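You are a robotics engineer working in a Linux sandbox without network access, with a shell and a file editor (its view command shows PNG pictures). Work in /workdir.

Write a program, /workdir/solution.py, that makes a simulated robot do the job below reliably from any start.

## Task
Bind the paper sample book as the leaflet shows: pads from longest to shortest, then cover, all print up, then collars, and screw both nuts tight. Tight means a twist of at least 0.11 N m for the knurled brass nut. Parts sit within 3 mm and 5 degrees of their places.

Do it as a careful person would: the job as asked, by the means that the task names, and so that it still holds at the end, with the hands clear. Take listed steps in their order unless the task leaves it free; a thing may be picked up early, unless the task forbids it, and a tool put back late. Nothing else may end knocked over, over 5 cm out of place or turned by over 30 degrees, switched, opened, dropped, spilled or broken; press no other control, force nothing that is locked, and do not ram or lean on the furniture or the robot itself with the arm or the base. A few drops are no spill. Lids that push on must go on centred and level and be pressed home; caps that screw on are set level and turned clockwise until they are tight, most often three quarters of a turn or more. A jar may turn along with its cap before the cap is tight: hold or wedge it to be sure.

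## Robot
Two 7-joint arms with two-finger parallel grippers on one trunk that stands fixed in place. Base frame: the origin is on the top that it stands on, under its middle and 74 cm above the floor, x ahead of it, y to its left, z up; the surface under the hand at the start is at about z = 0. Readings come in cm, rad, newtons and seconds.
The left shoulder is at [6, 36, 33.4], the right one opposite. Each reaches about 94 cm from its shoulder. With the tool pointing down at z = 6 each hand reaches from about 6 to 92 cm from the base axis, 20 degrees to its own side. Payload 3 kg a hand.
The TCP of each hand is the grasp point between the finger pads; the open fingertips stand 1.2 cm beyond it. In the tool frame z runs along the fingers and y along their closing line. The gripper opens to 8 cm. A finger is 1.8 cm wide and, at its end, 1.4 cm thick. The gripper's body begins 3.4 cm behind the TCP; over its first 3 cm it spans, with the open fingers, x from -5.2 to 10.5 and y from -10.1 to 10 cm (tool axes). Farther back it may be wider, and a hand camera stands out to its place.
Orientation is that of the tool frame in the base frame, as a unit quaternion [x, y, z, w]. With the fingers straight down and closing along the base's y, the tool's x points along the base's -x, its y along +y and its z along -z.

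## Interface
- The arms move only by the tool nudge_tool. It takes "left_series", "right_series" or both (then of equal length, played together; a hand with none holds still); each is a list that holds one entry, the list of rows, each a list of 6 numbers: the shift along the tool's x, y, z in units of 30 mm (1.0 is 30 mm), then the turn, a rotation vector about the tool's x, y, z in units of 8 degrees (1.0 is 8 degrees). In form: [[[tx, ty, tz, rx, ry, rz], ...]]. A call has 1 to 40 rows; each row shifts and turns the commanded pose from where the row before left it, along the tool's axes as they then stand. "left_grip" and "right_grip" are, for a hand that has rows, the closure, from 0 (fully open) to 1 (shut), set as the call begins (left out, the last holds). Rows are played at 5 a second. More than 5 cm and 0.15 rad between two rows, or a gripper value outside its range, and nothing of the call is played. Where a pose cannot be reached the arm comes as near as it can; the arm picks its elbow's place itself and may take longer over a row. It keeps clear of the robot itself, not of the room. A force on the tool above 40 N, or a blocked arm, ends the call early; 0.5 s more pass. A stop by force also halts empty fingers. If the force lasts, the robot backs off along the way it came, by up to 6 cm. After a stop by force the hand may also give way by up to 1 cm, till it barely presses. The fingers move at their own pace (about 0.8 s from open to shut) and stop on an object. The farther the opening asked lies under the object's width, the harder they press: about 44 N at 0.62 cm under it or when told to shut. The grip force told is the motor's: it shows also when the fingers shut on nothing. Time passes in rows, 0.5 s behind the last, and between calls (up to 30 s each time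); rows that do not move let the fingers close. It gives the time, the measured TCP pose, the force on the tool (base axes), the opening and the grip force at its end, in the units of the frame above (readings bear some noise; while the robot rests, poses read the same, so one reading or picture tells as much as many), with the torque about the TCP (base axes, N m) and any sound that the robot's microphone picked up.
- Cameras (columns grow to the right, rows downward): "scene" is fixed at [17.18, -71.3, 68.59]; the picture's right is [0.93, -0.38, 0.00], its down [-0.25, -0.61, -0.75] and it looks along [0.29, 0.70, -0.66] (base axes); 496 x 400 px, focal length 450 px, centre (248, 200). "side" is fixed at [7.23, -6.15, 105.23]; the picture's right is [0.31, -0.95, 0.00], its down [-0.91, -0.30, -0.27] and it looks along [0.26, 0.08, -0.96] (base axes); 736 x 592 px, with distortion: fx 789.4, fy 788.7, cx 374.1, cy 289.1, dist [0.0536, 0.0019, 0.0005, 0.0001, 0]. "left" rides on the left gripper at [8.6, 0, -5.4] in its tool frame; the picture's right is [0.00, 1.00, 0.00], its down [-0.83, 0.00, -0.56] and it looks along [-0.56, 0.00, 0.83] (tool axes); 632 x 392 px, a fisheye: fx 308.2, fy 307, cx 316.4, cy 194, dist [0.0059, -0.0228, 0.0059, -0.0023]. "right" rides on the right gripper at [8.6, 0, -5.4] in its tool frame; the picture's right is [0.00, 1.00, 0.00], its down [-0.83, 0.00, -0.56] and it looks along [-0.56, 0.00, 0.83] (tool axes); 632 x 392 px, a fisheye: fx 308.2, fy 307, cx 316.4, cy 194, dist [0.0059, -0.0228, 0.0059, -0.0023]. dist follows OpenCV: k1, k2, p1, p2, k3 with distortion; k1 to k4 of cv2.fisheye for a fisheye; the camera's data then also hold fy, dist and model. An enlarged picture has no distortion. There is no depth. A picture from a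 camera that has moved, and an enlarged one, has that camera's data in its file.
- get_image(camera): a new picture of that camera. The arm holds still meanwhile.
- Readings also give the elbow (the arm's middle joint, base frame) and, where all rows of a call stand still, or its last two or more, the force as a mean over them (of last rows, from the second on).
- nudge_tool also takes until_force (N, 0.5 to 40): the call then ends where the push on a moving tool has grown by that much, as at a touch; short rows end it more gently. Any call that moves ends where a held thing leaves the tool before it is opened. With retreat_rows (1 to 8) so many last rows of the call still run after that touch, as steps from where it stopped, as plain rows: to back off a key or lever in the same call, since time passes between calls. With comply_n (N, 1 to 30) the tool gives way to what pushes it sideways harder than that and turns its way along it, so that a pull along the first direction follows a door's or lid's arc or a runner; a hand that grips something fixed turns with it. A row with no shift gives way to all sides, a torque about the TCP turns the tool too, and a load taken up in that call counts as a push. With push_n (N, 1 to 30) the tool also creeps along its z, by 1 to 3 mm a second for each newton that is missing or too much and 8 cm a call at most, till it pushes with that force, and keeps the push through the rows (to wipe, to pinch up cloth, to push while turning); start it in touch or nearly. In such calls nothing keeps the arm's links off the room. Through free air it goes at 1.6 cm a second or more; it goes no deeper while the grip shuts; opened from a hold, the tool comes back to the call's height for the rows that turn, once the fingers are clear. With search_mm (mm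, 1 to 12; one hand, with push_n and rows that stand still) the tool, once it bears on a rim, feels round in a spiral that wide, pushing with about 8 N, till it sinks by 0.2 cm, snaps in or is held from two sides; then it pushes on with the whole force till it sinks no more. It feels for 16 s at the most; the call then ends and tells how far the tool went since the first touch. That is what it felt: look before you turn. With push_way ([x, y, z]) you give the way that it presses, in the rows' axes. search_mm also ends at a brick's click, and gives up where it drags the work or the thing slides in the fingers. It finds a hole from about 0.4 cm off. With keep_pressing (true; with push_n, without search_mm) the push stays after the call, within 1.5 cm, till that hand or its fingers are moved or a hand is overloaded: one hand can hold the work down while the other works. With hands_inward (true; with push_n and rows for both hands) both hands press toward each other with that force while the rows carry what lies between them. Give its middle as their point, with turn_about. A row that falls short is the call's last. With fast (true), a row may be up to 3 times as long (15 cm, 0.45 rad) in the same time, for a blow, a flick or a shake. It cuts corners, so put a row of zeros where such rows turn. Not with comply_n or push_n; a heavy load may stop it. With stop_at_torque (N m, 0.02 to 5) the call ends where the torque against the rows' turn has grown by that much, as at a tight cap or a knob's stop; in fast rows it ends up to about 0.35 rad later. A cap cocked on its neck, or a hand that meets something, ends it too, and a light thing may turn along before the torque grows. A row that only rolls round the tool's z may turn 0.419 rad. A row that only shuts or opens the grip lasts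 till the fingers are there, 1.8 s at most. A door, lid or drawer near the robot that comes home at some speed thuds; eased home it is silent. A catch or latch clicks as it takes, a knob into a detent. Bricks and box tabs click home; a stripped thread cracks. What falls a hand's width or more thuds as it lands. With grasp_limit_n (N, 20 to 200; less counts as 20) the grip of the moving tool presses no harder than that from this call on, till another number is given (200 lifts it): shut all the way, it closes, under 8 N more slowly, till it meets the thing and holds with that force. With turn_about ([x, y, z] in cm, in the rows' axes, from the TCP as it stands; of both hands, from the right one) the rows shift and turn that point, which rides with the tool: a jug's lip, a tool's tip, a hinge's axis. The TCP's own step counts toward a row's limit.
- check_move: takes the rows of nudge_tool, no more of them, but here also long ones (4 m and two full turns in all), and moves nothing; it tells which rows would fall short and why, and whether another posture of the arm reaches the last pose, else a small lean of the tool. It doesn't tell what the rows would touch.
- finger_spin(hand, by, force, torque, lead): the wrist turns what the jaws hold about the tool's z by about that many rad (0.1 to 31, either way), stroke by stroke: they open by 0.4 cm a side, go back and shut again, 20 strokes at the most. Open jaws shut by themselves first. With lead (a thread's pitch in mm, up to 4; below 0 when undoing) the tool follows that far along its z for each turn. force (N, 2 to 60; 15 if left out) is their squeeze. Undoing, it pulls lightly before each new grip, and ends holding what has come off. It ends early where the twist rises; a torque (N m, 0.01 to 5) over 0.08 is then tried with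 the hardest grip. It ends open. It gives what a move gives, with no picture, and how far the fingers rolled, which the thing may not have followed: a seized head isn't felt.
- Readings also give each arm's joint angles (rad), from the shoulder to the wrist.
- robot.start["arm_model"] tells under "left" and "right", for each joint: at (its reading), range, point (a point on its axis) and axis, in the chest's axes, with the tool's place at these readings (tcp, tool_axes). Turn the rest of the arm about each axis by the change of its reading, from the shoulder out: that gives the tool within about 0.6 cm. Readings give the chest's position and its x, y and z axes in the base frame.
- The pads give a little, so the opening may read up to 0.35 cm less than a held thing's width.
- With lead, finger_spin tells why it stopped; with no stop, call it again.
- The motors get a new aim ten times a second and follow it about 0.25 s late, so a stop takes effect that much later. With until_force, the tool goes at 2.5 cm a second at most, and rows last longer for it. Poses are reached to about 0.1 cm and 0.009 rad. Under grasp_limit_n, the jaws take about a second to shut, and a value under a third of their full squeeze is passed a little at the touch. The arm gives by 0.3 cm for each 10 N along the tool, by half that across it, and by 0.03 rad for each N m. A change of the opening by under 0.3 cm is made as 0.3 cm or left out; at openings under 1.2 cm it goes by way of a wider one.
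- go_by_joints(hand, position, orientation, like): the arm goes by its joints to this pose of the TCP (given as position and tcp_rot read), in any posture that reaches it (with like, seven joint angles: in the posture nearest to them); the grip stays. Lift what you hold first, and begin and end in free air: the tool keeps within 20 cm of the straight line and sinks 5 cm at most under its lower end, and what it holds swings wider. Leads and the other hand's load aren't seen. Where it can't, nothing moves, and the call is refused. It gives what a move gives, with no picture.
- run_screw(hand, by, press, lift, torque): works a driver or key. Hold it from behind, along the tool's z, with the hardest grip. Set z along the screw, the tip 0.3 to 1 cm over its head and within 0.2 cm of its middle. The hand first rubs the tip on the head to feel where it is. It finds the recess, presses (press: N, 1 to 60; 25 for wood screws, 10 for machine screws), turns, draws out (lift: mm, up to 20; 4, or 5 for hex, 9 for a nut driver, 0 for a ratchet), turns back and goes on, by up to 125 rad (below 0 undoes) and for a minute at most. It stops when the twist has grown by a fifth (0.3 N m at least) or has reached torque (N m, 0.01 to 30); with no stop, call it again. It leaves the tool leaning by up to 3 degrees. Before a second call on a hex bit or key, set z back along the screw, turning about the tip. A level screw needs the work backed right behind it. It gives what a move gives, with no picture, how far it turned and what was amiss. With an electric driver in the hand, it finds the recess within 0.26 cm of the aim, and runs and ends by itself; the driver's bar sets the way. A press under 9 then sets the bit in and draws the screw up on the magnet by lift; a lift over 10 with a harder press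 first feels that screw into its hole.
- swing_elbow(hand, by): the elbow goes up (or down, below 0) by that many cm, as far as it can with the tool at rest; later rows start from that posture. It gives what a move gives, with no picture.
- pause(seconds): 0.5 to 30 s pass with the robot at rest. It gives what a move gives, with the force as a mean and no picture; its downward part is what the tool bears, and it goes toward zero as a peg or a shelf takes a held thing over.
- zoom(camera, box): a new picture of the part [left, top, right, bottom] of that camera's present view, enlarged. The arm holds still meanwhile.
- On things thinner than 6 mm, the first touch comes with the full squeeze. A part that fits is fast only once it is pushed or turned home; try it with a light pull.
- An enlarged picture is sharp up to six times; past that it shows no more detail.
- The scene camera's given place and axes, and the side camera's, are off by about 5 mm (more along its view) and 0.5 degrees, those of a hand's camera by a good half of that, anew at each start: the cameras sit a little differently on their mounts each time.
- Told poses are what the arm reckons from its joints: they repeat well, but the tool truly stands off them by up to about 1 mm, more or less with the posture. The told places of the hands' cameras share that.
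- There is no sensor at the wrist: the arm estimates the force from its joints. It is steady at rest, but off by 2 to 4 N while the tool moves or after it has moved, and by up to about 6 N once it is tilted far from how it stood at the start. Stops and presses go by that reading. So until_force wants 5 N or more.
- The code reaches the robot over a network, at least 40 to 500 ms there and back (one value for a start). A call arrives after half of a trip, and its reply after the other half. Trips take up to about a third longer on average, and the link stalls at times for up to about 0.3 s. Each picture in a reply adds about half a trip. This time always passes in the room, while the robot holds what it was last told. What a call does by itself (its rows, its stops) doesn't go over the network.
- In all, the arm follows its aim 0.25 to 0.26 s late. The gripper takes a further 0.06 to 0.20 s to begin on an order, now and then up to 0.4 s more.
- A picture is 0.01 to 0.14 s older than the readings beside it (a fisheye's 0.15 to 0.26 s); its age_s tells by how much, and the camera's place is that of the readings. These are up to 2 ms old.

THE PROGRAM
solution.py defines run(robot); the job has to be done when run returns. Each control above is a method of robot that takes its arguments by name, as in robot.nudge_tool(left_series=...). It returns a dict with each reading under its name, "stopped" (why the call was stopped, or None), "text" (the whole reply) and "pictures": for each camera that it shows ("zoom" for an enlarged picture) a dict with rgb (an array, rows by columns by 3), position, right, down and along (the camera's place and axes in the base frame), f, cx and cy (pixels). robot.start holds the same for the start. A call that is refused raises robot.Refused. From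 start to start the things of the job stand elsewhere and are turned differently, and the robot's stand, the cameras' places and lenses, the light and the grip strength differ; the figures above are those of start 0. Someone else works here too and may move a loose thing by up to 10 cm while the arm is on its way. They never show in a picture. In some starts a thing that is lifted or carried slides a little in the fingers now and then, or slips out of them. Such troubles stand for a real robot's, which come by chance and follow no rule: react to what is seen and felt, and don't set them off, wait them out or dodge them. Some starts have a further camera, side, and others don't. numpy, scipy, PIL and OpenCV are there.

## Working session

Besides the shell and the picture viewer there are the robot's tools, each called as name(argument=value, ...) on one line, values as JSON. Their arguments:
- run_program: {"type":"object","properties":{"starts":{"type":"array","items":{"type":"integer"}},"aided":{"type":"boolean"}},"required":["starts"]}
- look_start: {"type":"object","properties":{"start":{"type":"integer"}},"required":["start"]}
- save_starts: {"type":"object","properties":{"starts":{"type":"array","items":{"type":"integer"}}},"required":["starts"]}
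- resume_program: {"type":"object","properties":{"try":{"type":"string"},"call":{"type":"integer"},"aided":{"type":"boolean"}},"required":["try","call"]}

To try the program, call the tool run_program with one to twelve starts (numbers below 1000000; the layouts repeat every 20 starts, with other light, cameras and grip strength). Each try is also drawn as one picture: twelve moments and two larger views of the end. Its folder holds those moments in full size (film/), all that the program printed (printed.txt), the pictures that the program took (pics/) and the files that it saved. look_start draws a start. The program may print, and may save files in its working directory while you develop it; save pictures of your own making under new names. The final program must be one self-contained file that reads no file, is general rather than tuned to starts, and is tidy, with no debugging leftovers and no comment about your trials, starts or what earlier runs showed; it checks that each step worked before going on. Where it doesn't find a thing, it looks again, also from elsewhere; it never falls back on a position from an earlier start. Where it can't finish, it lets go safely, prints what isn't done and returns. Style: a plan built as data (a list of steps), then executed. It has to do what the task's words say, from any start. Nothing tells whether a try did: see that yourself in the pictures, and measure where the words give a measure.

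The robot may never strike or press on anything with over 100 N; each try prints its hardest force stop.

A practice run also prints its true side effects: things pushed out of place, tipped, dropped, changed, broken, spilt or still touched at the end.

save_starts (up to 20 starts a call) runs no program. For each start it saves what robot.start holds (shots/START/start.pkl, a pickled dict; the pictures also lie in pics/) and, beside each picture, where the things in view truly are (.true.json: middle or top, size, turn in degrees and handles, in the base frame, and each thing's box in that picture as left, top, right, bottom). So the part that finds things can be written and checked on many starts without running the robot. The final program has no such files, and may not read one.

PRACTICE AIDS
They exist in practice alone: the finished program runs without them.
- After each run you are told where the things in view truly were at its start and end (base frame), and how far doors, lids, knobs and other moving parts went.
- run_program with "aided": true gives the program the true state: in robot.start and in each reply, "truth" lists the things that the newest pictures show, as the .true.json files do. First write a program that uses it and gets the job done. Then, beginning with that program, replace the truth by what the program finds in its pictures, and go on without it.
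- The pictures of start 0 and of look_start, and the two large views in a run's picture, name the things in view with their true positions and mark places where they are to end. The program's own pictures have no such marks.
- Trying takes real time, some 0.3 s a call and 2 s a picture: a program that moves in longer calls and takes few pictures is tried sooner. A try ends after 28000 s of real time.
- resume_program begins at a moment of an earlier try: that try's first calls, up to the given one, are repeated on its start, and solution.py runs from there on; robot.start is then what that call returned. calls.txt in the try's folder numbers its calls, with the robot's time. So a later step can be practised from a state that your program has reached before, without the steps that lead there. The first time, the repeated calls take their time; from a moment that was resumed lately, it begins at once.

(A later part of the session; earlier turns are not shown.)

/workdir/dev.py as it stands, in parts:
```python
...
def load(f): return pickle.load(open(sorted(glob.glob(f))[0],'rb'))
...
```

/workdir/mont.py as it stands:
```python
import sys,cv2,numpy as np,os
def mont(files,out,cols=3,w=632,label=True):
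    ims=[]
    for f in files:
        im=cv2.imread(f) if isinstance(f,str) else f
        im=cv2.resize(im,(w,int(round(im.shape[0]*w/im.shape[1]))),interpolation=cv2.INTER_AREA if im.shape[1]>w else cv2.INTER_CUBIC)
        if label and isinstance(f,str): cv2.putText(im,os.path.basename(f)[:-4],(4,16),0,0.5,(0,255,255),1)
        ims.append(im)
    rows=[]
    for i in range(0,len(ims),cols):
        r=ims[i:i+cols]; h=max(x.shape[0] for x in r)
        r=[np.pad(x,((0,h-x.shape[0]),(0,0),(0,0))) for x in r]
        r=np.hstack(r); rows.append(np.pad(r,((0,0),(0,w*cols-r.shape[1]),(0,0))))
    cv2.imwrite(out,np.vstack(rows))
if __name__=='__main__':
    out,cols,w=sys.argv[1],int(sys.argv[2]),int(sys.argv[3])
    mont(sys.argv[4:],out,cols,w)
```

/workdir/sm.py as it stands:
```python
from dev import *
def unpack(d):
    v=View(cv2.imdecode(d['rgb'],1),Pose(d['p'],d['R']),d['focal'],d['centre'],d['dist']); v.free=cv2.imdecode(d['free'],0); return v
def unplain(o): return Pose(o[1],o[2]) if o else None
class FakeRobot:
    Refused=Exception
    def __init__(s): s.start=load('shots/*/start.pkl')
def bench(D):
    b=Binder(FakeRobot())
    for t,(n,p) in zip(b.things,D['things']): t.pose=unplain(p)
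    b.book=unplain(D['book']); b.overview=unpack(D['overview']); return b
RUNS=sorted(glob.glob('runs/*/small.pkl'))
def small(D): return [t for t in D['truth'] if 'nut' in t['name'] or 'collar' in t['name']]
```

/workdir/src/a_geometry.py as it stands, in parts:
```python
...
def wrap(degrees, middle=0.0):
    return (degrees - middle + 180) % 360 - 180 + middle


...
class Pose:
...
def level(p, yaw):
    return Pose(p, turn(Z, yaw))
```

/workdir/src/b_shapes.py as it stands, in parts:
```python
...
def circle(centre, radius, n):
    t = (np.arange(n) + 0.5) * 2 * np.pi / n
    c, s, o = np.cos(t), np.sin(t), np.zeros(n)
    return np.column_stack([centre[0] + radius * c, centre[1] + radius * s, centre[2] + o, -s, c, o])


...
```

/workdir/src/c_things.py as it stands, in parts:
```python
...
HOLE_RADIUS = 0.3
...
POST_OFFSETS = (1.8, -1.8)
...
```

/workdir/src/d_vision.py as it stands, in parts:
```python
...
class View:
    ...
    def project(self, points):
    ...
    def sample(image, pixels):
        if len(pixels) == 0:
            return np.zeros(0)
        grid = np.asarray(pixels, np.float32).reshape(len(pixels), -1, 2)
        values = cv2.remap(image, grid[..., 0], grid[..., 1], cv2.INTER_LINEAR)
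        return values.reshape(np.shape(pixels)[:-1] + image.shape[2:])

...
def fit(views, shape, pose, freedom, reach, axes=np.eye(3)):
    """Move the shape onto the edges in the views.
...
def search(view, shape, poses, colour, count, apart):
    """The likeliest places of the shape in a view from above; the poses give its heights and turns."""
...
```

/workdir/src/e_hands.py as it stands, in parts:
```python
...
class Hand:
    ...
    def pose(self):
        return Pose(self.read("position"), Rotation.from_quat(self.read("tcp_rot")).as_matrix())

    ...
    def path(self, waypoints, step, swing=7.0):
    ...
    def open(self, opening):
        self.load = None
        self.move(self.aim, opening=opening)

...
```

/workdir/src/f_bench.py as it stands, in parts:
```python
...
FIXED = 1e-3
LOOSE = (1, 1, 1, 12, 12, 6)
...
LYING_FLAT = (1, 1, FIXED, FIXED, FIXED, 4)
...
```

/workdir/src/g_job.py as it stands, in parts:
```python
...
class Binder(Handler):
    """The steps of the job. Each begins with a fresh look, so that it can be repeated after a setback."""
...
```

```bash
cd /workdir && awk '/STEP 4/,0' runs/033_start58/log.txt | head -30 | cut -c1-200; echo; awk '/STEP 3/,0' runs/033_start44/log.txt | grep -v "^  #" | cut -c1-170 | head -70
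```

```text
== STEP 4 put on the yellow pad calls 215 clock 242 real 690
  #217 l travel<survey<add_sheet t245.2 r693 [23.99 0.04 29.97] y-0 p0 o1.51/0 F[-1 2 -0] M[-0.26 -0.09 -0.08]    [0.60 -0.46 0.48 2.57 0.25 1.00 0.91]
  fit046 match_posts<find_book<survey s0.79 [29.44 5.72 7.58] y89.5 T0.0 0.0s 
  survey047 7.0s m[29.3 -3.1]90 p[35.6 26.0]-0 p[36.3 -30.9]0 c[43.6 -3.1]90 l[59.8 -2.4]-90 book [29.62 5.81 7.58] 89.3
  fit048 refine<find_sheet<add_sheet s0.78 [48.80 25.75 2.03] y91.0 T1.3 0.0s vs yellow paper [-0.30 -0.55 0.13] y-89 T0
  refined yellow pad 0.78 [48.80 25.75 2.03] y91.0 T1.3
  fit049 refine<find_sheet<add_sheet s0.81 [49.36 26.32 1.49] y-89.5 T0.4 0.2s vs yellow paper [0.26 0.02 -0.41] y-89 T0
  refined yellow pad 0.78 [49.28 26.26 1.90] y-89.8 T0.0
  grasp 0.6s left yellow pad ('cost 0.10', '[0.54 0.00 0.77]', 'pitch 10', 7.0)
  #224 l travel<pick_up<add_sheet t249.9 r703 [49.28 25.83 6.16] y90 p10 o7.02/0 F[1 -0 -1] M[-0.12 -0.04 -0.07]    [0.04 0.29 0.19 2.57 0.45 0.27 1.38]
  fit050 refine<last_look<pick_up s0.72 [49.16 26.21 1.85] y-89.9 T0.9 0.1s vs yellow paper [0.06 -0.09 -0.05] y-89 T0
  refined yellow pad 0.68 [49.17 26.22 1.90] y-89.9 T0.0
  #226 l settle<pick_up<add_sheet t251.3 r708 [49.24 25.77 4.33] y90 p10 o7.02/0 F[1 -0 1] M[0.19 -0.02 -0.01]    
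  #227 l settle<pick_up<add_sheet t252.2 r710 [49.16 25.65 4.22] y90 p10 o7.02/0 F[1 1 1] M[0.09 0.04 0.07]    
  #228 l feel<pick_up<add_sheet t255.6 r714 [49.16 25.67 2.60] y90 p10 o7.02/0 F[1 -0 1] M[0.04 0.14 0.02]    
  #229 l close<pick_up<add_sheet t257.0 r717 [49.17 25.67 2.60] y90 p10 o5.51/28 F[1 -0 2] M[0.00 0.19 0.03]    
  #230 l pick_up<add_sheet t258.5 r721 [49.16 25.68 6.12] y90 p10 o5.51/28 F[0 -0 -0] M[0.02 0.05 -0.31]    
  #233 l travel<sight_posts<enter t265.8 r744 [29.47 -2.49 9.48] y-91 p10 o5.51/28 F[-0 0 -1] M[-0.03 0.00 -0.12]    [0.42 0.29 0.59 2.44 -0.43 0.66 -0.22]
  fit051 check_load<sight_posts<enter s0.50 [29.46 -3.03 8.74] y88.8 T0.5 0.3s vs yellow paper [-0.04 -0.03 -0.06] y89 T0
  hold [-0.66 0.00 0.64] mouth [-2.33 -0.00 0.91]
  fit052 match_posts<locate_posts<sight_posts s0.94 [29.62 5.76 7.54] y89.3 T0.0 0.1s 
  #236 l enter<slide_on<add_sheet t267.3 r750 [29.52 -0.11 9.50] y-91 p10 o5.51/28 F[0 0 0] M[0.00 0.04 0.02]    
  #237 l settle<enter<slide_on t268.2 r753 [29.54 -0.12 8.90] y-91 p10 o5.51/28 F[-2 0 1] M[-0.02 -0.16 -0.16]    
  #238 l settle<enter<slide_on t269.2 r755 [29.57 -0.20 9.00] y-91 p10 o5.51/28 F[-2 1 1] M[-0.01 -0.11 -0.16]    
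  #239 l feel<enter<slide_on t273.1 r766 [29.56 -0.23 7.91] y-91 p10 o5.51/28 F[-0 0 5] M[0.20 -0.08 -0.08]    
  fit053 check_load<enter<slide_on s0.45 [29.56 -0.68 7.13] y89.3 T6.2 0.3s vs yellow paper [-0.04 0.12 -0.07] y89 T6
  hold [-0.58 0.00 0.68] mouth [0.05 -0.03 -0.00]
  #241 l enter<slide_on<add_sheet t275.0 r772 [29.55 -0.17 9.57] y-91 p10 o5.51/27 F[-1 1 -1] M[-0.12 0.09 -0.10]    
  #244 l travel<sight_posts<enter t276.1 r773 [29.56 -2.52 9.43] y-91 p4 o5.51/28 F[0 0 -1] M[0.01 0.19 -0.22]    [0.38 0.26 0.59 2.51 -0.40 0.50 -0.26]
  fit054 check_load<sight_posts<enter s0.58 [29.55 -3.16 8.71] y89.2 T0.1 0.3s vs yellow paper [-0.05 -0.06 -0.09] y90 T0

== STEP 3 put on the green pad calls 155 clock 221 real 619
  fit035 match_posts<find_book<survey s0.77 [29.52 5.79 7.50] y90.1 T0.0 0.0s 
  survey036 10.3s m[29.5 -3.1]90 p[36.5 -31.5]0 p[36.4 25.4]-0 c[44.0 -3.0]90 l[60.1 -3.0]-90 book [29.47 5.83 7.50] 89.8
  fit037 refine<find_sheet<add_sheet s0.76 [23.67 -31.60 1.81] y90.0 T0.6 0.0s vs green paper  [0.07 -0.10 -0.09] y-90 T0
  refined green pad 0.75 [23.66 -31.55 1.90] y90.0 T0.0
  fit038 refine<find_sheet<add_sheet s0.66 [23.67 -31.60 1.80] y-89.9 T1.5 0.2s vs green paper  [0.07 -0.10 -0.10] y-90 T0
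  refined green pad 0.67 [23.66 -31.57 1.90] y-89.9 T0.0
  chk-no reaches<can_reach<reachable left hand would fall short: row 3, 4 (row 3: the arm would meet the robot's body; short by 2.7 cm and 0.0 rad; no clear posture re
  chk-no reaches<can_reach<reachable left hand would fall short: row 3, 4 (row 3: the arm would meet the robot's body; short by 3.0 cm and 0.0 rad; no clear posture re
  chk-no reaches<can_reach<reachable left hand would fall short: row 3, 4 (row 3: the arm would meet the robot's body; short by 2.2 cm and 0.0 rad; no clear posture re
  chk-no reaches<can_reach<reachable left hand would fall short: row 3, 4 (row 3: the arm would meet the robot's body; short by 3.0 cm and 0.0 rad; no clear posture re
  chk-no reaches<can_reach<reachable left hand would fall short: row 3, 4 (row 3: the arm would meet the robot's body; short by 2.8 cm and 0.0 rad; no clear posture re
  chk-no reaches<can_reach<reachable left hand would fall short: row 2, 3, 4 (row 2: the arm is stretched; short by 3.5 cm and 0.14 rad; no clear posture reaches the l
  chk-no reaches<can_reach<reachable left hand would fall short: row 2, 3, 4 (row 2: the arm is stretched; short by 1.2 cm and 0.052 rad; no clear posture reaches the 
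  chk-no reaches<can_reach<reachable left hand would fall short: row 3, 4 (row 3: the arm would meet the robot's body; short by 1.7 cm and 0.0 rad; no clear posture re
  chk-no reaches<can_reach<reachable left hand would fall short: row 3, 4 (row 3: the arm would meet the robot's body; short by 2.6 cm and 0.0 rad; no clear posture re
  chk-no reaches<can_reach<reachable left hand would fall short: row 3, 4 (row 3: the arm would meet the robot's body; short by 2.0 cm and 0.0 rad; no clear posture re
  chk-no reaches<can_reach<reachable left hand would fall short: row 2, 3, 4 (row 2: the arm is stretched; short by 2.9 cm and 0.122 rad; no clear posture reaches the 
  chk-no reaches<can_reach<reachable left hand would fall short: row 2, 3, 4 (row 2: the arm is stretched; short by 6.6 cm and 0.279 rad; no clear posture reaches the 
  chk-no reaches<can_reach<reachable left hand would fall short: row 2, 3, 4 (row 2: the arm is stretched; short by 4.8 cm and 0.192 rad; no clear posture reaches the 
  chk-no reaches<can_reach<reachable left hand would fall short: row 3, 4 (row 3: the arm would meet the robot's body; short by 2.4 cm and 0.0 rad; no clear posture re
  chk-no reaches<can_reach<reachable left hand would fall short: row 2, 3, 4 (row 2: the arm is stretched; short by 6.1 cm and 0.262 rad; no clear posture reaches the 
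  chk-no reaches<can_reach<reachable left hand would fall short: row 3, 4, 5 (row 3: the arm is stretched; short by 9.2 cm and 0.419 rad; no clear posture reaches the 
  chk-no reaches<can_reach<reachable left hand would fall short: row 3, 4 (row 3: the arm would meet the robot's body; short by 0.8 cm and 0.0 rad; no clear posture re
  chk-no reaches<can_reach<reachable left hand would fall short: row 2, 3, 4 (row 2: the arm is stretched; short by 7.8 cm and 0.314 rad; no clear posture reaches the 
  chk-no reaches<can_reach<reachable left hand would fall short: row 3, 4 (row 3: the arm would meet the robot's body; short by 1.3 cm and 0.0 rad; no clear posture re
  chk-no reaches<can_reach<reachable left hand would fall short: row 3, 4 (row 3: the arm would meet the robot's body; short by 1.9 cm and 0.0 rad; no clear posture re
  chk-no reaches<can_reach<reachable left hand would fall short: row 3, 4, 5 (row 3: the arm is stretched; short by 10.3 cm and 0.454 rad; no clear posture reaches the
  chk-no reaches<can_reach<reachable left hand would fall short: row 3, 4 (row 3: the arm would meet the robot's body; short by 2.0 cm and 0.0 rad; no clear posture re
  chk-no reaches<can_reach<reachable left hand would fall short: row 3, 4 (row 3: the arm would meet the robot's body; short by 2.4 cm and 0.0 rad; no clear posture re
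  grasp 19.8s left green pad None
  chk-no reaches<can_reach<reachable left hand would fall short: row 3, 4 (row 3: the arm would meet the robot's body; short by 2.8 cm and 0.0 rad; no clear posture re
  chk-no reaches<can_reach<reachable left hand would fall short: row 2, 3, 4 (row 2: the arm would meet the robot's body; short by 1.9 cm and 0.07 rad; no clear postur
  chk-no reaches<can_reach<reachable left hand would fall short: row 3, 4 (row 3: the arm would meet the robot's body; short by 2.6 cm and 0.0 rad; no clear posture re
  chk-no reaches<can_reach<reachable left hand would fall short: row 2, 3, 4 (row 2: the arm would meet the robot's body; short by 1.5 cm and 0.052 rad; no clear postu
  chk-no reaches<can_reach<reachable left hand would fall short: row 2, 3, 4 (row 2: the arm is stretched; short by 0.5 cm and 0.017 rad; no clear posture reaches the 
  chk-no reaches<can_reach<reachable left hand would fall short: row 3, 4 (row 3: the arm would meet the other arm; short by 7.2 cm and 0.0 rad; no clear posture reach
  chk-no reaches<can_reach<reachable left hand would fall short: row 3, 4 (row 3: the arm would meet the other arm; short by 6.0 cm and 0.0 rad; no clear posture reach
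  chk-no reaches<can_reach<reachable left hand would fall short: row 3, 4 (row 3: the arm would meet the robot's body; short by 2.3 cm and 0.0 rad; no clear posture re
  chk-no reaches<can_reach<reachable left hand would fall short: row 2, 3, 4 (row 2: the arm would meet the robot's body; short by 4.6 cm and 0.175 rad; no clear postu
  chk-no reaches<can_reach<reachable left hand would fall short: row 3, 4 (row 3: the arm would meet the robot's body; short by 2.0 cm and 0.0 rad; no clear posture re
  chk-no reaches<can_reach<reachable left hand would fall short: row 2, 3, 4 (row 2: the arm would meet the robot's body; short by 4.3 cm and 0.175 rad; no clear postu
  chk-no reaches<can_reach<reachable left hand would fall short: row 3, 4 (row 3: the arm would meet the robot's body; short by 3.0 cm and 0.0 rad; no clear posture re
  chk-no reaches<can_reach<reachable left hand would fall short: row 2, 3, 4 (row 2: the arm would meet the robot's body; short by 2.4 cm and 0.087 rad; no clear postu
  chk-no reaches<can_reach<reachable left hand would fall short: row 2, 3, 4 (row 2: the arm is stretched; short by 4.2 cm and 0.175 rad; no clear posture reaches the 
  chk-no reaches<can_reach<reachable left hand would fall short: row 3, 4 (row 3: the arm would meet the other arm; short by 1.1 cm and 0.0 rad; no clear posture reach
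  chk-no reaches<can_reach<reachable left hand would fall short: row 3, 4 (row 3: the arm would meet the robot's body; short by 0.8 cm and 0.0 rad; no clear posture re
  chk-no reaches<can_reach<reachable left hand would fall short: row 2, 3, 4 (row 2: the arm is stretched; short by 1.5 cm and 0.052 rad; no clear posture reaches the 
  chk-no reaches<can_reach<reachable left hand would fall short: row 3, 4 (row 3: the arm would meet the other arm; short by 8.3 cm and 0.0 rad; no clear posture reach
  chk-no reaches<can_reach<reachable left hand would fall short: row 3, 4 (row 3: the arm would meet the robot's body; short by 2.0 cm and 0.0 rad; no clear posture re
  chk-no reaches<can_reach<reachable left hand would fall short: row 2, 3, 4 (row 2: the arm would meet the robot's body; short by 6.8 cm and 0.279 rad; no clear postu
  chk-no reaches<can_reach<reachable left hand would fall short: row 3, 4 (row 3: the arm would meet the robot's body; short by 1.5 cm and 0.0 rad; no clear posture re
  chk-no reaches<can_reach<reachable left hand would fall short: row 2, 3, 4 (row 2: the arm would meet the robot's body; short by 6.4 cm and 0.279 rad; no clear postu
  chk-no reaches<can_reach<reachable left hand would fall short: row 3, 4 (row 3: the arm would meet the robot's body; short by 2.7 cm and 0.0 rad; no clear posture re
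  chk-no reaches<can_reach<reachable left hand would fall short: row 2, 3, 4 (row 2: the arm would meet the robot's body; short by 5.0 cm and 0.192 rad; no clear postu
  chk-no reaches<can_reach<reachable left hand would fall short: row 2, 3, 4 (row 2: the arm is stretched; short by 7.2 cm and 0.297 rad; no clear posture reaches the 
  chk-no reaches<can_reach<reachable left hand would fall short: row 4 (row 4: the arm would meet the robot's body; short by 3.6 cm and 0.0 rad; no clear posture reach
  grasp 20.8s left green pad ('cost 0.90', '[1.64 0.00 0.91]', 'pitch 40', 7.0)
  fit039 refine<last_look<pick_up s0.97 [23.55 -31.45 1.80] y90.0 T0.4 0.0s vs green paper  [-0.05 0.05 -0.10] y-90 T0
  refined green pad 0.97 [23.55 -31.44 1.90] y90.0 T0.0
  fit040 check_load<rearrange<add_sheet s0.97 [23.55 -31.47 5.34] y90.0 T0.3 0.0s vs green paper  [-0.05 0.03 -0.16] y-90 T0
  hold [0.73 -0.00 1.77] mouth [-30.11 5.82 -2.43]
  fit041 match_posts<find_book<survey s0.76 [29.59 5.78 7.50] y89.9 T0.0 0.1s 
  survey042 9.4s m[29.5 -3.1]90 p[36.5 -31.6]-0 p[36.5 25.4]-0 c[44.0 -3.0]90 l[60.2 -3.0]-90 book [29.47 5.83 7.50] 89.8
  fit043 refine<find_sheet<add_sheet s0.85 [41.05 -31.73 1.67] y89.5 T0.7 0.0s vs green paper  [0.25 -0.43 -0.23] y-90 T0
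  refined green pad 0.81 [40.83 -31.46 1.90] y89.9 T0.0
  fit044 refine<find_sheet<add_sheet s0.75 [41.07 -31.76 1.64] y-90.5 T0.7 0.0s vs green paper  [0.27 -0.46 -0.26] y-90 T0
  refined green pad 0.71 [40.84 -31.49 1.90] y-90.0 T0.0
!! SETBACK what looked like the green pad does not have its length
  fit045 match_posts<find_book<survey s0.78 [29.57 5.77 7.50] y90.0 T0.0 0.0s 
```

```bash
cd /workdir && cat runs/033_start58/printed.txt | tail; tail -3 runs/033_start58/calls.txt | cut -c1-400; ls runs/033_start58; free -g; python3 mont.py o.png 3 640 runs/033_start58/dbg/048*.jpg runs/033_start58/dbg/049*.jpg runs/033_start58/dbg/050*.jpg runs/033_start44/dbg/043*.jpg runs/033_start44/dbg/044*.jpg runs/033_start58/dbg/051*.jpg; awk '/STEP 3/,0' runs/033_start44/log.txt | grep -v "^  #\|chk-no" | cut -c1-170 | tail -42
```

```text
297 325.2 s nudge_tool
298 327.7 s nudge_tool
299 327.8 s zoom
calls.txt
dbg
film
film.png
log.txt
pics
printed.txt
solution.py
state00.pkl
state01.pkl
state02.pkl
state03.pkl
state04.pkl
               total        used        free      shared  buff/cache   available
Mem:               3           0           3           0           0           3
Swap:              0           0           0
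  refined green pad 0.83 [40.90 -31.44 1.90] y90.0 T0.0
  fit048 refine<find_sheet<add_sheet s0.76 [41.13 -31.73 1.64] y-90.4 T0.7 0.0s vs green paper  [0.33 -0.43 -0.26] y-90 T0
  refined green pad 0.72 [40.91 -31.47 1.90] y-89.9 T0.0
!! SETBACK what looked like the green pad does not have its length
  fit049 match_posts<find_book<survey s0.78 [29.57 5.77 7.50] y90.0 T0.0 0.0s 
  survey050 7.9s m[29.6 -3.1]90 p[36.6 -31.6]0 p[36.6 25.4]-0 c[44.0 -3.0]90 l[60.2 -3.0]-90 book [29.47 5.83 7.50] 89.8
  fit051 refine<find_sheet<add_sheet s0.87 [41.10 -31.69 1.69] y89.6 T0.6 0.0s vs green paper  [0.30 -0.39 -0.21] y-90 T0
  refined green pad 0.83 [40.90 -31.45 1.90] y90.0 T0.0
  fit052 refine<find_sheet<add_sheet s0.76 [41.13 -31.72 1.66] y-90.4 T0.7 0.0s vs green paper  [0.33 -0.42 -0.24] y-90 T0
  refined green pad 0.72 [40.91 -31.47 1.90] y-89.9 T0.0
!! SETBACK what looked like the green pad does not have its length
  fit053 match_posts<find_book<survey s0.77 [29.57 5.77 7.50] y90.0 T0.0 0.0s 
  survey054 12.3s m[29.6 -3.1]90 p[36.6 -31.6]-0 p[36.6 25.4]-0 c[44.0 -3.0]90 l[60.2 -3.0]-90 book [29.47 5.83 7.50] 89.8
  fit055 refine<find_sheet<add_sheet s0.52 [41.33 -28.39 1.38] y90.5 T1.3 0.3s vs green paper  [0.53 2.91 -0.52] y-90 T0
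  refined green pad 0.52 [41.03 -28.20 1.90] y90.1 T0.0
  fit056 refine<find_sheet<add_sheet s0.55 [40.07 -27.38 2.79] y-88.3 T3.8 0.2s vs green paper  [-0.73 3.92 0.89] y-90 T0
  refined green pad 0.55 [40.07 -27.38 2.79] y-88.3 T3.8
  grasp 1.0s left green pad ('cost 0.78', '[-1.71 0.00 0.86]', 'pitch 18', 7.0)
  fit057 refine<last_look<pick_up s0.17 [40.59 -27.83 2.65] y-87.7 T4.0 0.1s vs green paper  [-0.21 3.47 0.75] y-90 T0
  refined green pad 0.18 [40.63 -27.84 2.48] y-88.0 T0.0
!! SETBACK the green pad is no longer where it was
  fit058 match_posts<find_book<survey s0.77 [29.53 5.77 7.50] y90.0 T0.0 0.1s 
  survey059 17.9s m[29.6 -3.1]90 p[36.6 -31.6]-0 p[36.5 25.4]-0 c[44.0 -3.0]90 l[60.2 -3.0]-90 book [29.47 5.83 7.50] 89.8
  fit060 refine<find_sheet<add_sheet s0.53 [41.03 -28.25 1.68] y-90.1 T0.3 0.3s vs green paper  [0.23 3.05 -0.22] y-90 T0
  refined green pad 0.53 [40.97 -28.18 1.90] y-89.9 T0.0
  fit061 refine<find_sheet<add_sheet s0.52 [41.31 -28.40 1.31] y90.5 T1.3 0.2s vs green paper  [0.51 2.90 -0.59] y-90 T0
  refined green pad 0.52 [40.97 -28.19 1.90] y90.1 T0.0
  grasp 1.0s left green pad ('cost 0.78', '[-1.71 0.00 0.86]', 'pitch 20', 7.0)
  fit062 refine<last_look<pick_up s0.28 [40.65 -27.46 1.84] y-90.2 T5.5 0.1s vs green paper  [-0.15 3.84 -0.06] y-90 T0
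  refined green pad 0.32 [40.68 -27.22 1.90] y-90.2 T0.0
!! SETBACK the green pad is no longer where it was
  fit063 match_posts<find_book<survey s0.75 [29.54 5.75 7.50] y90.0 T0.0 0.2s 
  survey064 18.6s m[29.6 -3.1]90 p[36.6 -31.7]-0 p[36.5 25.3]0 c[44.0 -3.1]90 l[60.3 -3.0]-90 book [29.47 5.83 7.50] 89.8
  fit065 refine<find_sheet<add_sheet s0.56 [39.94 -27.36 2.93] y-88.4 T3.2 0.3s vs green paper  [-0.86 3.94 1.03] y-90 T0
  refined green pad 0.56 [39.94 -27.36 2.93] y-88.4 T3.2
  fit066 refine<find_sheet<add_sheet s0.53 [41.33 -28.43 1.35] y90.5 T1.3 0.2s vs green paper  [0.53 2.87 -0.55] y-90 T0
  refined green pad 0.51 [41.02 -28.23 1.90] y90.1 T0.0
  grasp 2.5s left green pad ('cost 0.78', '[-1.71 0.00 0.86]', 'pitch 18', 7.0)
  fit067 refine<last_look<pick_up s0.20 [40.69 -28.24 2.94] y-88.6 T4.3 0.1s vs green paper  [-0.11 3.06 1.04] y-90 T0
  refined green pad 0.25 [40.85 -27.74 2.49] y-90.2 T0.0
!! SETBACK the green pad is no longer where it was
== END real 845
```

View /workdir/o.png

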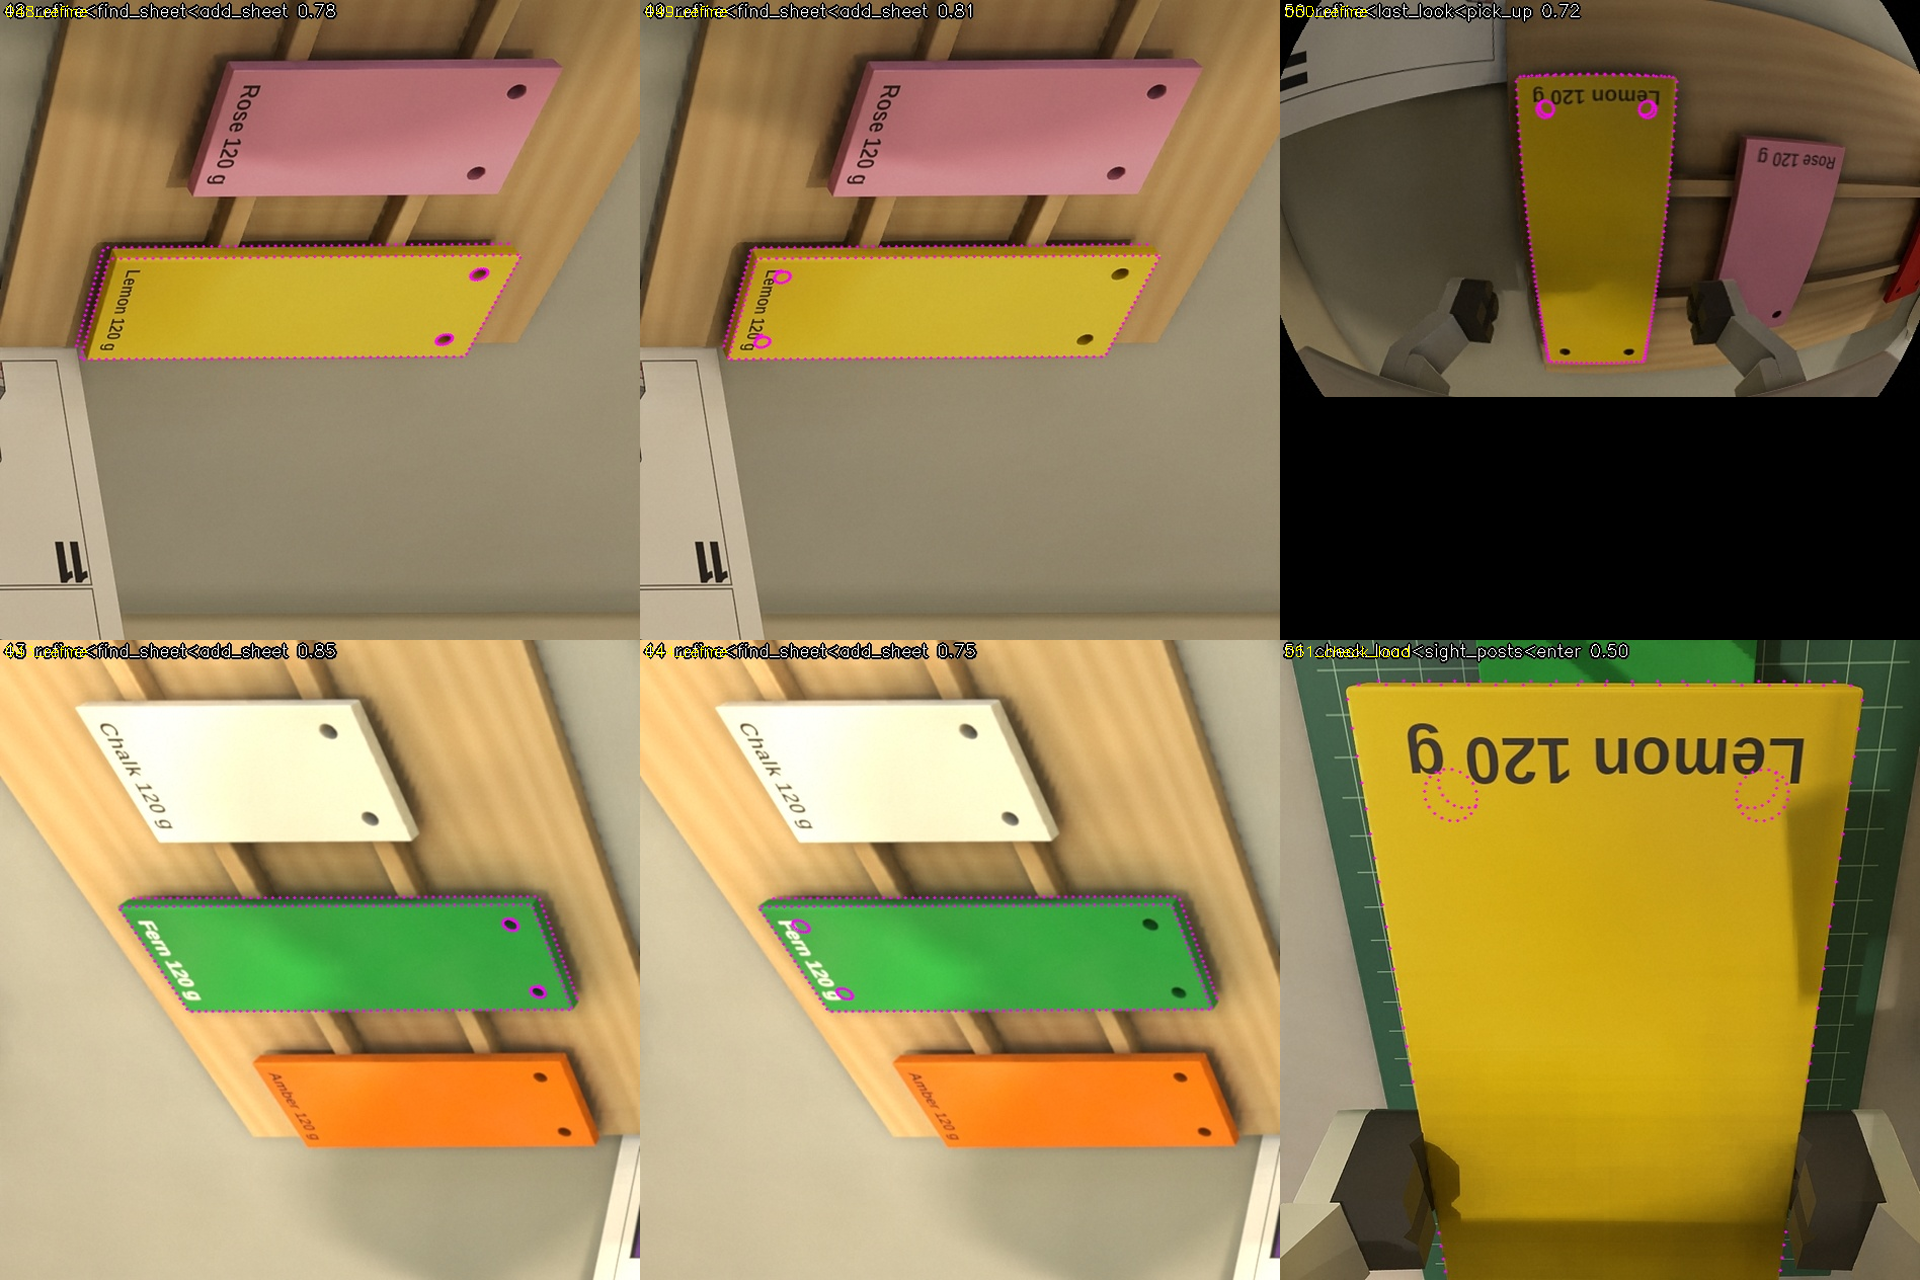

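```bash
cd /workdir && dmesg 2>/dev/null | tail -3; cat /sys/fs/cgroup/memory.events /sys/fs/cgroup/memory.peak 2>/dev/null; cat > fd.py <<'EOF'
from sm import *
import re
def fits(pattern,tag):
    for d in sorted(glob.glob('runs/'+pattern)):
        for l in open(d+'/log.txt'):
            m=re.match(r'\s+fit(\d+) (\S+) ',l)
            if m and re.search(tag,m.group(2)) and os.path.exists('%s/dbg/%s.pkl'%(d,m.group(1))):
                yield d[5:]+'/'+m.group(1), m.group(2), pickle.load(open('%s/dbg/%s.pkl'%(d,m.group(1)),'rb'))
B=Binder(FakeRobot())
def thing_of(F):
    s=F['shape']
    if s[0]=='slab': return min(B.sheets,key=lambda t:abs(t.half[0]-s[1][0]))
    return B.nuts[0] if s[0]=='nut' else B.collars[0]
def truth_of(F,t):
    T=[x for x in F['truth'] or [] if t.name.split()[0] in x['name'] and 'board' not in x['name']]
    return min(T,key=lambda x:np.linalg.norm(x['centre']-F['pose'][0])) if T else None
EOF
cat > t24.py <<'EOF'
from fd import *
class Holes(Shape):
    def visible_edges(self,eye): return np.vstack([circle((0,y,0),HOLE_RADIUS,20) for y in POST_OFFSETS])
H=Holes()
def holes(view,t,pose): return fit([view],H,pose@Pose(t.mouth*(1,1,-1)),(0.2,0.2,FIXED,FIXED,FIXED,2),0.2).score
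R={}
for name,tag,F in fits('033*','find_sheet|last_look|check_load<sight|let_go'):
    if F['shape'][0]!='slab': continue
    t=thing_of(F); v=unpack(F['views'][0]); pose=Pose(*F['pose']); T=truth_of(F,t)
    if T is None: continue
    right=abs(wrap(pose.yaw-T['yaw']-180))<30; d=np.linalg.norm(pose.p-T['centre'])
    h=holes(v,t,pose); k=tag.split('<')[1 if tag.startswith('refine') else 0]
    R.setdefault((k,right and d<1.0),[]).append((round(h,2),name,t.name,round(F['score'],2)))
for k,L in sorted(R.items()):
    L.sort(); print(k,len(L),'median',L[len(L)//2][0]); print('    ',L[:7] if k[1] else L[-7:])
EOF
python3 t24.py
```

```text
('check_load', np.False_) 6 median 0.27
     [(0.22, '033_start58/051', 'yellow pad', 0.5), (0.25, '033_start58/054', 'yellow pad', 0.58), (0.26, '033_start58/063', 'yellow pad', 0.68), (0.27, '033_start58/057', 'yellow pad', 0.57), (0.28, '033_start58/066', 'yellow pad', 0.66), (0.29, '033_start58/060', 'yellow pad', 0.65)]
('check_load', np.True_) 95 median 0.95
     [(0.75, '033_start41/099', 'cover', 0.89), (0.83, '033_start45/101', 'cover', 0.89), (0.83, '033_start57/095', 'cover', 0.89), (0.84, '033_start41/045', 'yellow pad', 0.89), (0.84, '033_start43/095', 'cover', 0.86), (0.84, '033_start50/100', 'cover', 0.85), (0.84, '033_start54/099', 'cover', 0.86)]
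('find_sheet', np.False_) 116 median 0.23
     [(0.34, '033_start52/073', 'pink pad', 0.72), (0.34, '033_start57/073', 'pink pad', 0.72), (0.34, '033_start58/049', 'yellow pad', 0.81), (0.35, '033_start57/013', 'purple pad', 0.79), (0.36, '033_start45/079', 'pink pad', 0.68), (0.36, '033_start59/079', 'pink pad', 0.73), (0.37, '033_start57/043', 'yellow pad', 0.78)]
('find_sheet', np.True_) 110 median 0.93
     [(0.53, '033_start50/110', 'cover', 0.69), (0.53, '033_start54/062', 'orange pad', 0.73), (0.54, '033_start41/062', 'orange pad', 0.72), (0.65, '033_start41/022', 'blue pad', 0.82), (0.69, '033_start41/086', 'white pad', 0.81), (0.69, '033_start52/092', 'cover', 0.76), (0.74, '033_start50/012', 'purple pad', 0.84)]
('last_look', np.False_) 5 median 0.04
     [(0.03, '033_start44/067', 'green pad', 0.2), (0.04, '033_start44/057', 'green pad', 0.17), (0.04, '033_start44/062', 'green pad', 0.28), (0.14, '033_start44/014', 'purple pad', 0.66), (0.27, '033_start58/050', 'yellow pad', 0.72)]
('last_look', np.True_) 102 median 0.81
     [(0.0, '033_start44/039', 'green pad', 0.97), (0.0, '033_start45/034', 'green pad', 0.96), (0.0, '033_start58/034', 'green pad', 0.97), (0.0, '033_start59/034', 'green pad', 0.82), (0.53, '033_start54/024', 'blue pad', 0.77), (0.58, '033_start50/054', 'orange pad', 0.75), (0.6, '033_start42/099', 'cover', 0.74)]
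('let_go_and_check', np.True_) 95 median 0.56
     [(0.37, '033_start42/104', 'cover', 0.58), (0.38, '033_start59/105', 'cover', 0.63), (0.41, '033_start42/029', 'blue pad', 0.7), (0.42, '033_start54/029', 'blue pad', 0.7), (0.43, '033_start44/034', 'blue pad', 0.77), (0.43, '033_start46/039', 'green pad', 0.7), (0.43, '033_start52/099', 'cover', 0.65)]
```

```bash
cd /workdir && cat > t25.py <<'EOF'
from fd import *
class Holes(Shape):
    def visible_edges(self,eye): return np.vstack([circle((0,y,0),HOLE_RADIUS,20) for y in POST_OFFSETS])
H=Holes()
def holes(view,t,pose): return fit([view],H,pose@Pose(t.mouth*(1,1,-1)),(0.2,0.2,FIXED,FIXED,FIXED,2),0.2).score
def end_step(view,t,pose):
    ys=np.linspace(-2.3,2.3,13)
    body=np.median(view.sample(view.tints,view.project(pose@np.array([(x,y,t.half[2]) for x in np.linspace(-t.half[0]+2,t.half[0]-2,9) for y in ys]))),axis=0)
    def share(x): 
        tt=view.sample(view.tints,view.project(pose@np.array([(x,y,t.half[2]) for y in ys]))); return np.exp(-0.5*((tt-body)**2).sum(-1)/0.06**2).mean()
    return share(-t.half[0]+0.3),share(-t.half[0]-1.2)
own=[];wrong=[]
for name,tag,F in fits('033*','find_sheet'):
    t=thing_of(F); v=unpack(F['views'][0]); pose=Pose(*F['pose']); T=truth_of(F,t)
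    if T is None or abs(wrap(pose.yaw-T['yaw']-180))>30 or np.linalg.norm(pose.p-T['centre'])>1: continue
    def sc(o,fr):
        p=pose@Pose((t.half[0]-o.half[0])*X); 
        if fr is LYING_FLAT:
            r=(p.p-v.camera.p); p=level(p.p+r*(T['centre'][2]-p.p[2])/r[2],p.yaw)
        return fit([v],o.shape,p,fr,0.25).score
    riv=[o for o in B.sheets if 0<abs(o.half[0]-t.half[0])<1]
    own.append((round(sc(t,LOOSE)-max(sc(o,LOOSE) for o in riv),2),round(sc(t,LYING_FLAT)-max(sc(o,LYING_FLAT) for o in riv),2),name,t.name))
own.sort(); print(own[:10]); print(sorted(own,key=lambda o:o[1])[:10]); print(np.percentile([o[0] for o in own],[10,50,90]),np.percentile([o[1] for o in own],[10,50,90]))
EOF
python3 t25.py
```

```text
[(0.01, 0.08, '033_start41/062', 'orange pad'), (0.03, -0.01, '033_start46/032', 'green pad'), (0.03, 0.04, '033_start42/037', 'green pad'), (0.03, 0.04, '033_start50/032', 'green pad'), (0.03, 0.04, '033_start54/062', 'orange pad'), (0.04, 0.03, '033_start45/058', 'orange pad'), (0.04, 0.06, '033_start57/032', 'green pad'), (0.05, -0.02, '033_start59/058', 'orange pad'), (0.05, -0.01, '033_start59/032', 'green pad'), (0.05, -0.01, '033_start59/038', 'green pad')]
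[(0.16, -0.09, '033_start54/076', 'pink pad'), (0.21, -0.08, '033_start54/012', 'purple pad'), (0.18, -0.06, '033_start58/048', 'yellow pad'), (0.11, -0.03, '033_start54/052', 'orange pad'), (0.13, -0.03, '033_start46/052', 'orange pad'), (0.05, -0.02, '033_start59/058', 'orange pad'), (0.11, -0.02, '033_start46/022', 'blue pad'), (0.03, -0.01, '033_start46/032', 'green pad'), (0.05, -0.01, '033_start59/032', 'green pad'), (0.05, -0.01, '033_start59/038', 'green pad')]
[0.05 0.14 0.23] [-0.01   0.075  0.21 ]
```

```bash
cd /workdir && for s in 42 43 54 57 50 52; do echo "=== $s"; grep -v "^  #\|survey\|match_posts" runs/033_start$s/log.txt | awk '/neither/{n++} n<1{a[NR]=$0; last=NR} END{c=0; for(i=last-400;i<=last;i++) if(i in a){ if(a[i]~/chk-no/) c++; else {o[++k]=(c? "("c" chk-no) ":"") a[i]; c=0}} for(j=k-5;j<=k;j++) print o[j]}' | cut -c1-190; done; awk '/STEP 13/,0' runs/033_start52/log.txt | grep -v "chk-no\|survey" | cut -c1-150 | head -40
```

```text
=== 42
  fit120 examine<find_small_part<fetch s0.91 [40.02 -5.08 0.70] y-61.7 T90.0 0.1s vs steel collar [-0.08 0.02 0.00] y-91 T90
  share [('collar', 0.91, '[40.0 -5.1 0.7]')]
  fit121 refine<examine<find_small_part s0.91 [40.02 -5.08 0.70] y-59.4 T90.0 0.0s vs steel collar [-0.08 0.02 0.00] y-91 T90
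  refined collar 0.91 [40.02 -5.08 0.70] y-59.4 T90.0
  grasp 0.3s left collar None
  grasp 0.5s right collar None
=== 43
  fit102 examine<find_small_part<fetch s0.78 [39.68 2.58 0.63] y-122.3 T90.1 0.1s vs steel collar [-0.02 -0.02 -0.07] y87 T90
  share [('collar', 0.78, '[39.7 2.6 0.6]')]
  fit103 refine<examine<find_small_part s0.79 [39.68 2.58 0.63] y-122.7 T90.1 0.0s vs steel collar [-0.02 -0.02 -0.07] y87 T90
  refined collar 0.79 [39.68 2.58 0.63] y-122.7 T90.1
  grasp 0.2s left collar None
  grasp 0.2s right collar None
=== 54
  fit116 examine<find_small_part<fetch s0.84 [39.66 -0.26 0.72] y177.4 T45.4 0.1s vs steel collar [-0.04 -0.06 -0.08] y72 T47
  share [('collar', 0.84, '[39.7 -0.3 0.7]')]
  fit117 refine<examine<find_small_part s0.84 [39.66 -0.26 0.72] y177.4 T45.4 0.0s vs steel collar [-0.04 -0.06 -0.08] y72 T47
  refined collar 0.84 [39.66 -0.26 0.72] y177.4 T45.4
  grasp 0.3s left collar None
  grasp 0.2s right collar None
=== 57
  fit102 examine<find_small_part<fetch s0.96 [41.99 -12.22 0.79] y-79.7 T47.8 0.1s vs steel collar [-0.01 -0.12 -0.01] y-154 T48
  share [('collar', 0.96, '[42.0 -12.2 0.8]')]
  fit103 refine<examine<find_small_part s0.96 [41.99 -12.22 0.79] y-79.7 T47.8 0.0s vs steel collar [-0.01 -0.12 -0.01] y-154 T48
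  refined collar 0.96 [41.99 -12.22 0.79] y-79.7 T47.8
  grasp 0.2s left collar None
  grasp 0.2s right collar None
=== 50
  fit143 examine<find_small_part<fetch s0.60 [49.02 -13.17 0.83] y-61.6 T91.1 0.1s vs knurled bras [0.12 -0.17 -0.07] y-146 T90
  share [('nut', 0.81, '[48.9 -13.0 0.8]')]
  fit144 refine<examine<find_small_part s0.82 [48.91 -12.98 0.82] y-163.0 T90.0 0.0s vs knurled bras [0.01 0.02 -0.08] y-146 T90
  refined nut 0.82 [48.91 -12.98 0.82] y-163.0 T90.0
  grasp 0.4s left nut None
  grasp 0.4s right nut None
=== 52
  fit139 examine<find_small_part<fetch s0.91 [44.06 1.06 1.68] y3.9 T89.8 0.1s vs knurled bras [-0.04 -0.04 -0.02] y-81 T90
  share [('nut', 0.91, '[44.1 1.1 1.7]')]
  fit140 refine<examine<find_small_part s0.91 [44.06 1.06 1.68] y3.7 T89.8 0.0s vs knurled bras [-0.04 -0.04 -0.02] y-81 T90
  refined nut 0.91 [44.06 1.06 1.68] y3.7 T89.8
  grasp 0.2s left nut None
  grasp 0.3s right nut None
== STEP 13 put on the second nut calls 455 clock 646 real 1700
  #462 l travel<stand_over<examine t653.2 r1712 [47.40 4.76 7.92] y0 p-0 o1.47/0 F[1 2 0] M[-0.23 0.31 0.24]    [0.37 0.39 0.25 2.33 -0.22 0.45 0.80]
  #466 l travel<stand_over<examine t655.2 r1715 [50.36 -1.27 6.97] y0 p-0 o1.47/0 F[2 1 0] M[-0.15 0.22 0.33]    [0.45 0.53 0.24 2.10 -0.24 0.53 0.86]
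  fit131 examine<find_small_part<fetch s0.90 [49.25 2.63 0.89] y73.1 T89.8 0.2s vs knurled bras [-0.05 -0.07 -0.01] y-86 T90
  share [('nut', 0.9, '[49.2 2.6 0.9]')]
  fit132 refine<examine<find_small_part s0.91 [49.24 2.63 0.89] y73.0 T89.8 0.0s vs knurled bras [-0.06 -0.07 -0.01] y-86 T90
  refined nut 0.91 [49.24 2.63 0.89] y73.0 T89.8
  grasp 1.7s left nut ('cost 6.46', '[-0.86 0.01 0.04]', 'pitch 20', np.float64(2.8))
  #471 l travel<pick_up<rearrange t664.5 r1726 [49.34 2.69 5.33] y-176 p20 o2.77/0 F[2 2 -1] M[-0.51 0.44 0.14]    [0.23 0.53 0.37 2.23 -1.31 0.39 -1.
  fit133 last_look<pick_up<rearrange s0.85 [49.30 2.67 0.89] y73.0 T89.8 0.0s vs knurled bras [0.00 -0.03 -0.01] y-86 T90
  #473 l settle<pick_up<rearrange t666.1 r1729 [49.41 2.70 3.47] y-176 p20 o2.77/0 F[2 2 1] M[-0.37 0.27 0.28]    
  #474 l feel<pick_up<rearrange t669.6 r1731 [49.48 2.67 1.90] y-176 p20 o2.77/0 F[0 1 -1] M[-0.36 0.16 0.14]    
  #475 l close<pick_up<rearrange t670.7 r1733 [49.48 2.67 1.91] y-176 p20 o1.70/22 F[1 1 -1] M[-0.34 0.15 0.16]    
  #476 l pick_up<rearrange<fetch t672.4 r1735 [49.39 2.72 5.44] y-176 p20 o1.70/22 F[1 0 -2] M[-0.26 0.20 0.01]    
  fit134 check_load<rearrange<fetch s0.94 [49.25 2.70 4.44] y171.7 T90.2 0.0s vs knurled bras [0.05 -0.00 0.14] y-86 T90
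  hold [-0.47 0.01 0.89] mouth [-8.29 -19.07 -3.08]
  #480 l travel<put_down<rearrange t675.0 r1742 [43.52 1.92 6.65] y-180 p50 o1.70/22 F[3 2 -2] M[-0.31 0.34 -0.22]    [0.49 0.42 0.36 2.41 -2.03 0.81 
  #481 l put_down<rearrange<fetch t676.3 r1745 [43.55 1.92 4.32] y-180 p50 o1.70/22 F[2 1 -1] M[-0.30 0.31 -0.04]    
  #482 l feel<put_down<rearrange t679.0 r1750 [43.57 1.89 3.20] y-180 p50 o1.70/22 F[4 2 -0] M[-0.40 0.52 -0.12]    
  #483 l open<put_down<rearrange t680.1 r1751 [43.57 1.90 3.21] y-180 p50 o3.11/0 F[4 2 -0] M[-0.43 0.51 -0.12]    
  #484 l put_down<rearrange<fetch t681.8 r1753 [43.53 1.97 6.67] y-180 p50 o3.11/0 F[2 1 -2] M[-0.28 0.25 -0.23]    
  #491 l travel<stand_over<examine t691.9 r1766 [41.86 3.97 9.17] y-0 p-0 o1.49/0 F[0 1 -0] M[-0.37 0.13 0.28]    [0.17 0.31 0.51 2.46 -0.35 0.43 0.98
  #495 l travel<stand_over<examine t693.8 r1769 [44.89 -2.07 8.17] y-0 p-0 o1.49/0 F[0 1 -0] M[-0.35 0.21 0.11]    [0.29 0.47 0.46 2.23 -0.41 0.52 1.0
  fit137 examine<find_small_part<fetch s0.59 [44.04 1.06 1.73] y0.1 T6.3 0.1s vs knurled bras [-0.06 -0.04 0.03] y-81 T90
  share [('nut', 0.81, '[44.1 1.1 1.7]')]
  fit138 refine<examine<find_small_part s0.81 [44.06 1.06 1.68] y-165.9 T90.1 0.0s vs knurled bras [-0.04 -0.04 -0.02] y-81 T90
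  refined nut 0.81 [44.06 1.06 1.68] y-165.9 T90.1
  #499 l travel<stand_over<examine t697.7 r1776 [42.11 3.10 8.80] y-0 p-0 o1.49/0 F[1 1 -0] M[-0.19 0.23 0.32]    [0.21 0.34 0.48 2.43 -0.37 0.43 1.00
  #503 l travel<stand_over<examine t699.7 r1779 [45.11 -2.87 7.88] y-0 p-0 o1.49/0 F[-0 1 0] M[-0.28 0.34 0.35]    [0.29 0.49 0.46 2.20 -0.43 0.53 1.0
  fit139 examine<find_small_part<fetch s0.91 [44.06 1.06 1.68] y3.9 T89.8 0.1s vs knurled bras [-0.04 -0.04 -0.02] y-81 T90
  share [('nut', 0.91, '[44.1 1.1 1.7]')]
  fit140 refine<examine<find_small_part s0.91 [44.06 1.06 1.68] y3.7 T89.8 0.0s vs knurled bras [-0.04 -0.04 -0.02] y-81 T90
  refined nut 0.91 [44.06 1.06 1.68] y3.7 T89.8
  grasp 0.2s left nut None
  #506 l travel<park<rearrange t704.9 r1787 [44.82 48.33 44.89] y-0 p-0 o1.49/0 F[2 0 -0] M[0.02 0.11 0.34]    [-0.31 -0.48 -0.00 2.26 0.01 1.37 -0.31
  #507 l keep_posture<park<rearrange t706.5 r1788 [45.03 48.04 45.01] y0 p0 o1.49/0 F[1 0 0] M[-0.25 0.13 0.43]    [0.15 -0.52 -0.36 2.24 -0.18 1.39 -
  grasp 0.3s right nut None
!! SETBACK neither hand can get at the nut
  #514 l travel<stand_over<examine t714.5 r1800 [42.02 3.09 8.57] y0 p-0 o1.49/0 F[0 0 -0] M[-0.20 0.36 0.25]    [0.31 0.33 0.39 2.42 -0.31 0.43 0.96]
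  #518 l travel<stand_over<examine t716.5 r1805 [45.04 -2.91 7.53] y0 p-0 o1.49/0 F[0 0 0] M[-0.24 0.29 0.25]    [0.41 0.48 0.35 2.20 -0.35 0.52 1.03]
```

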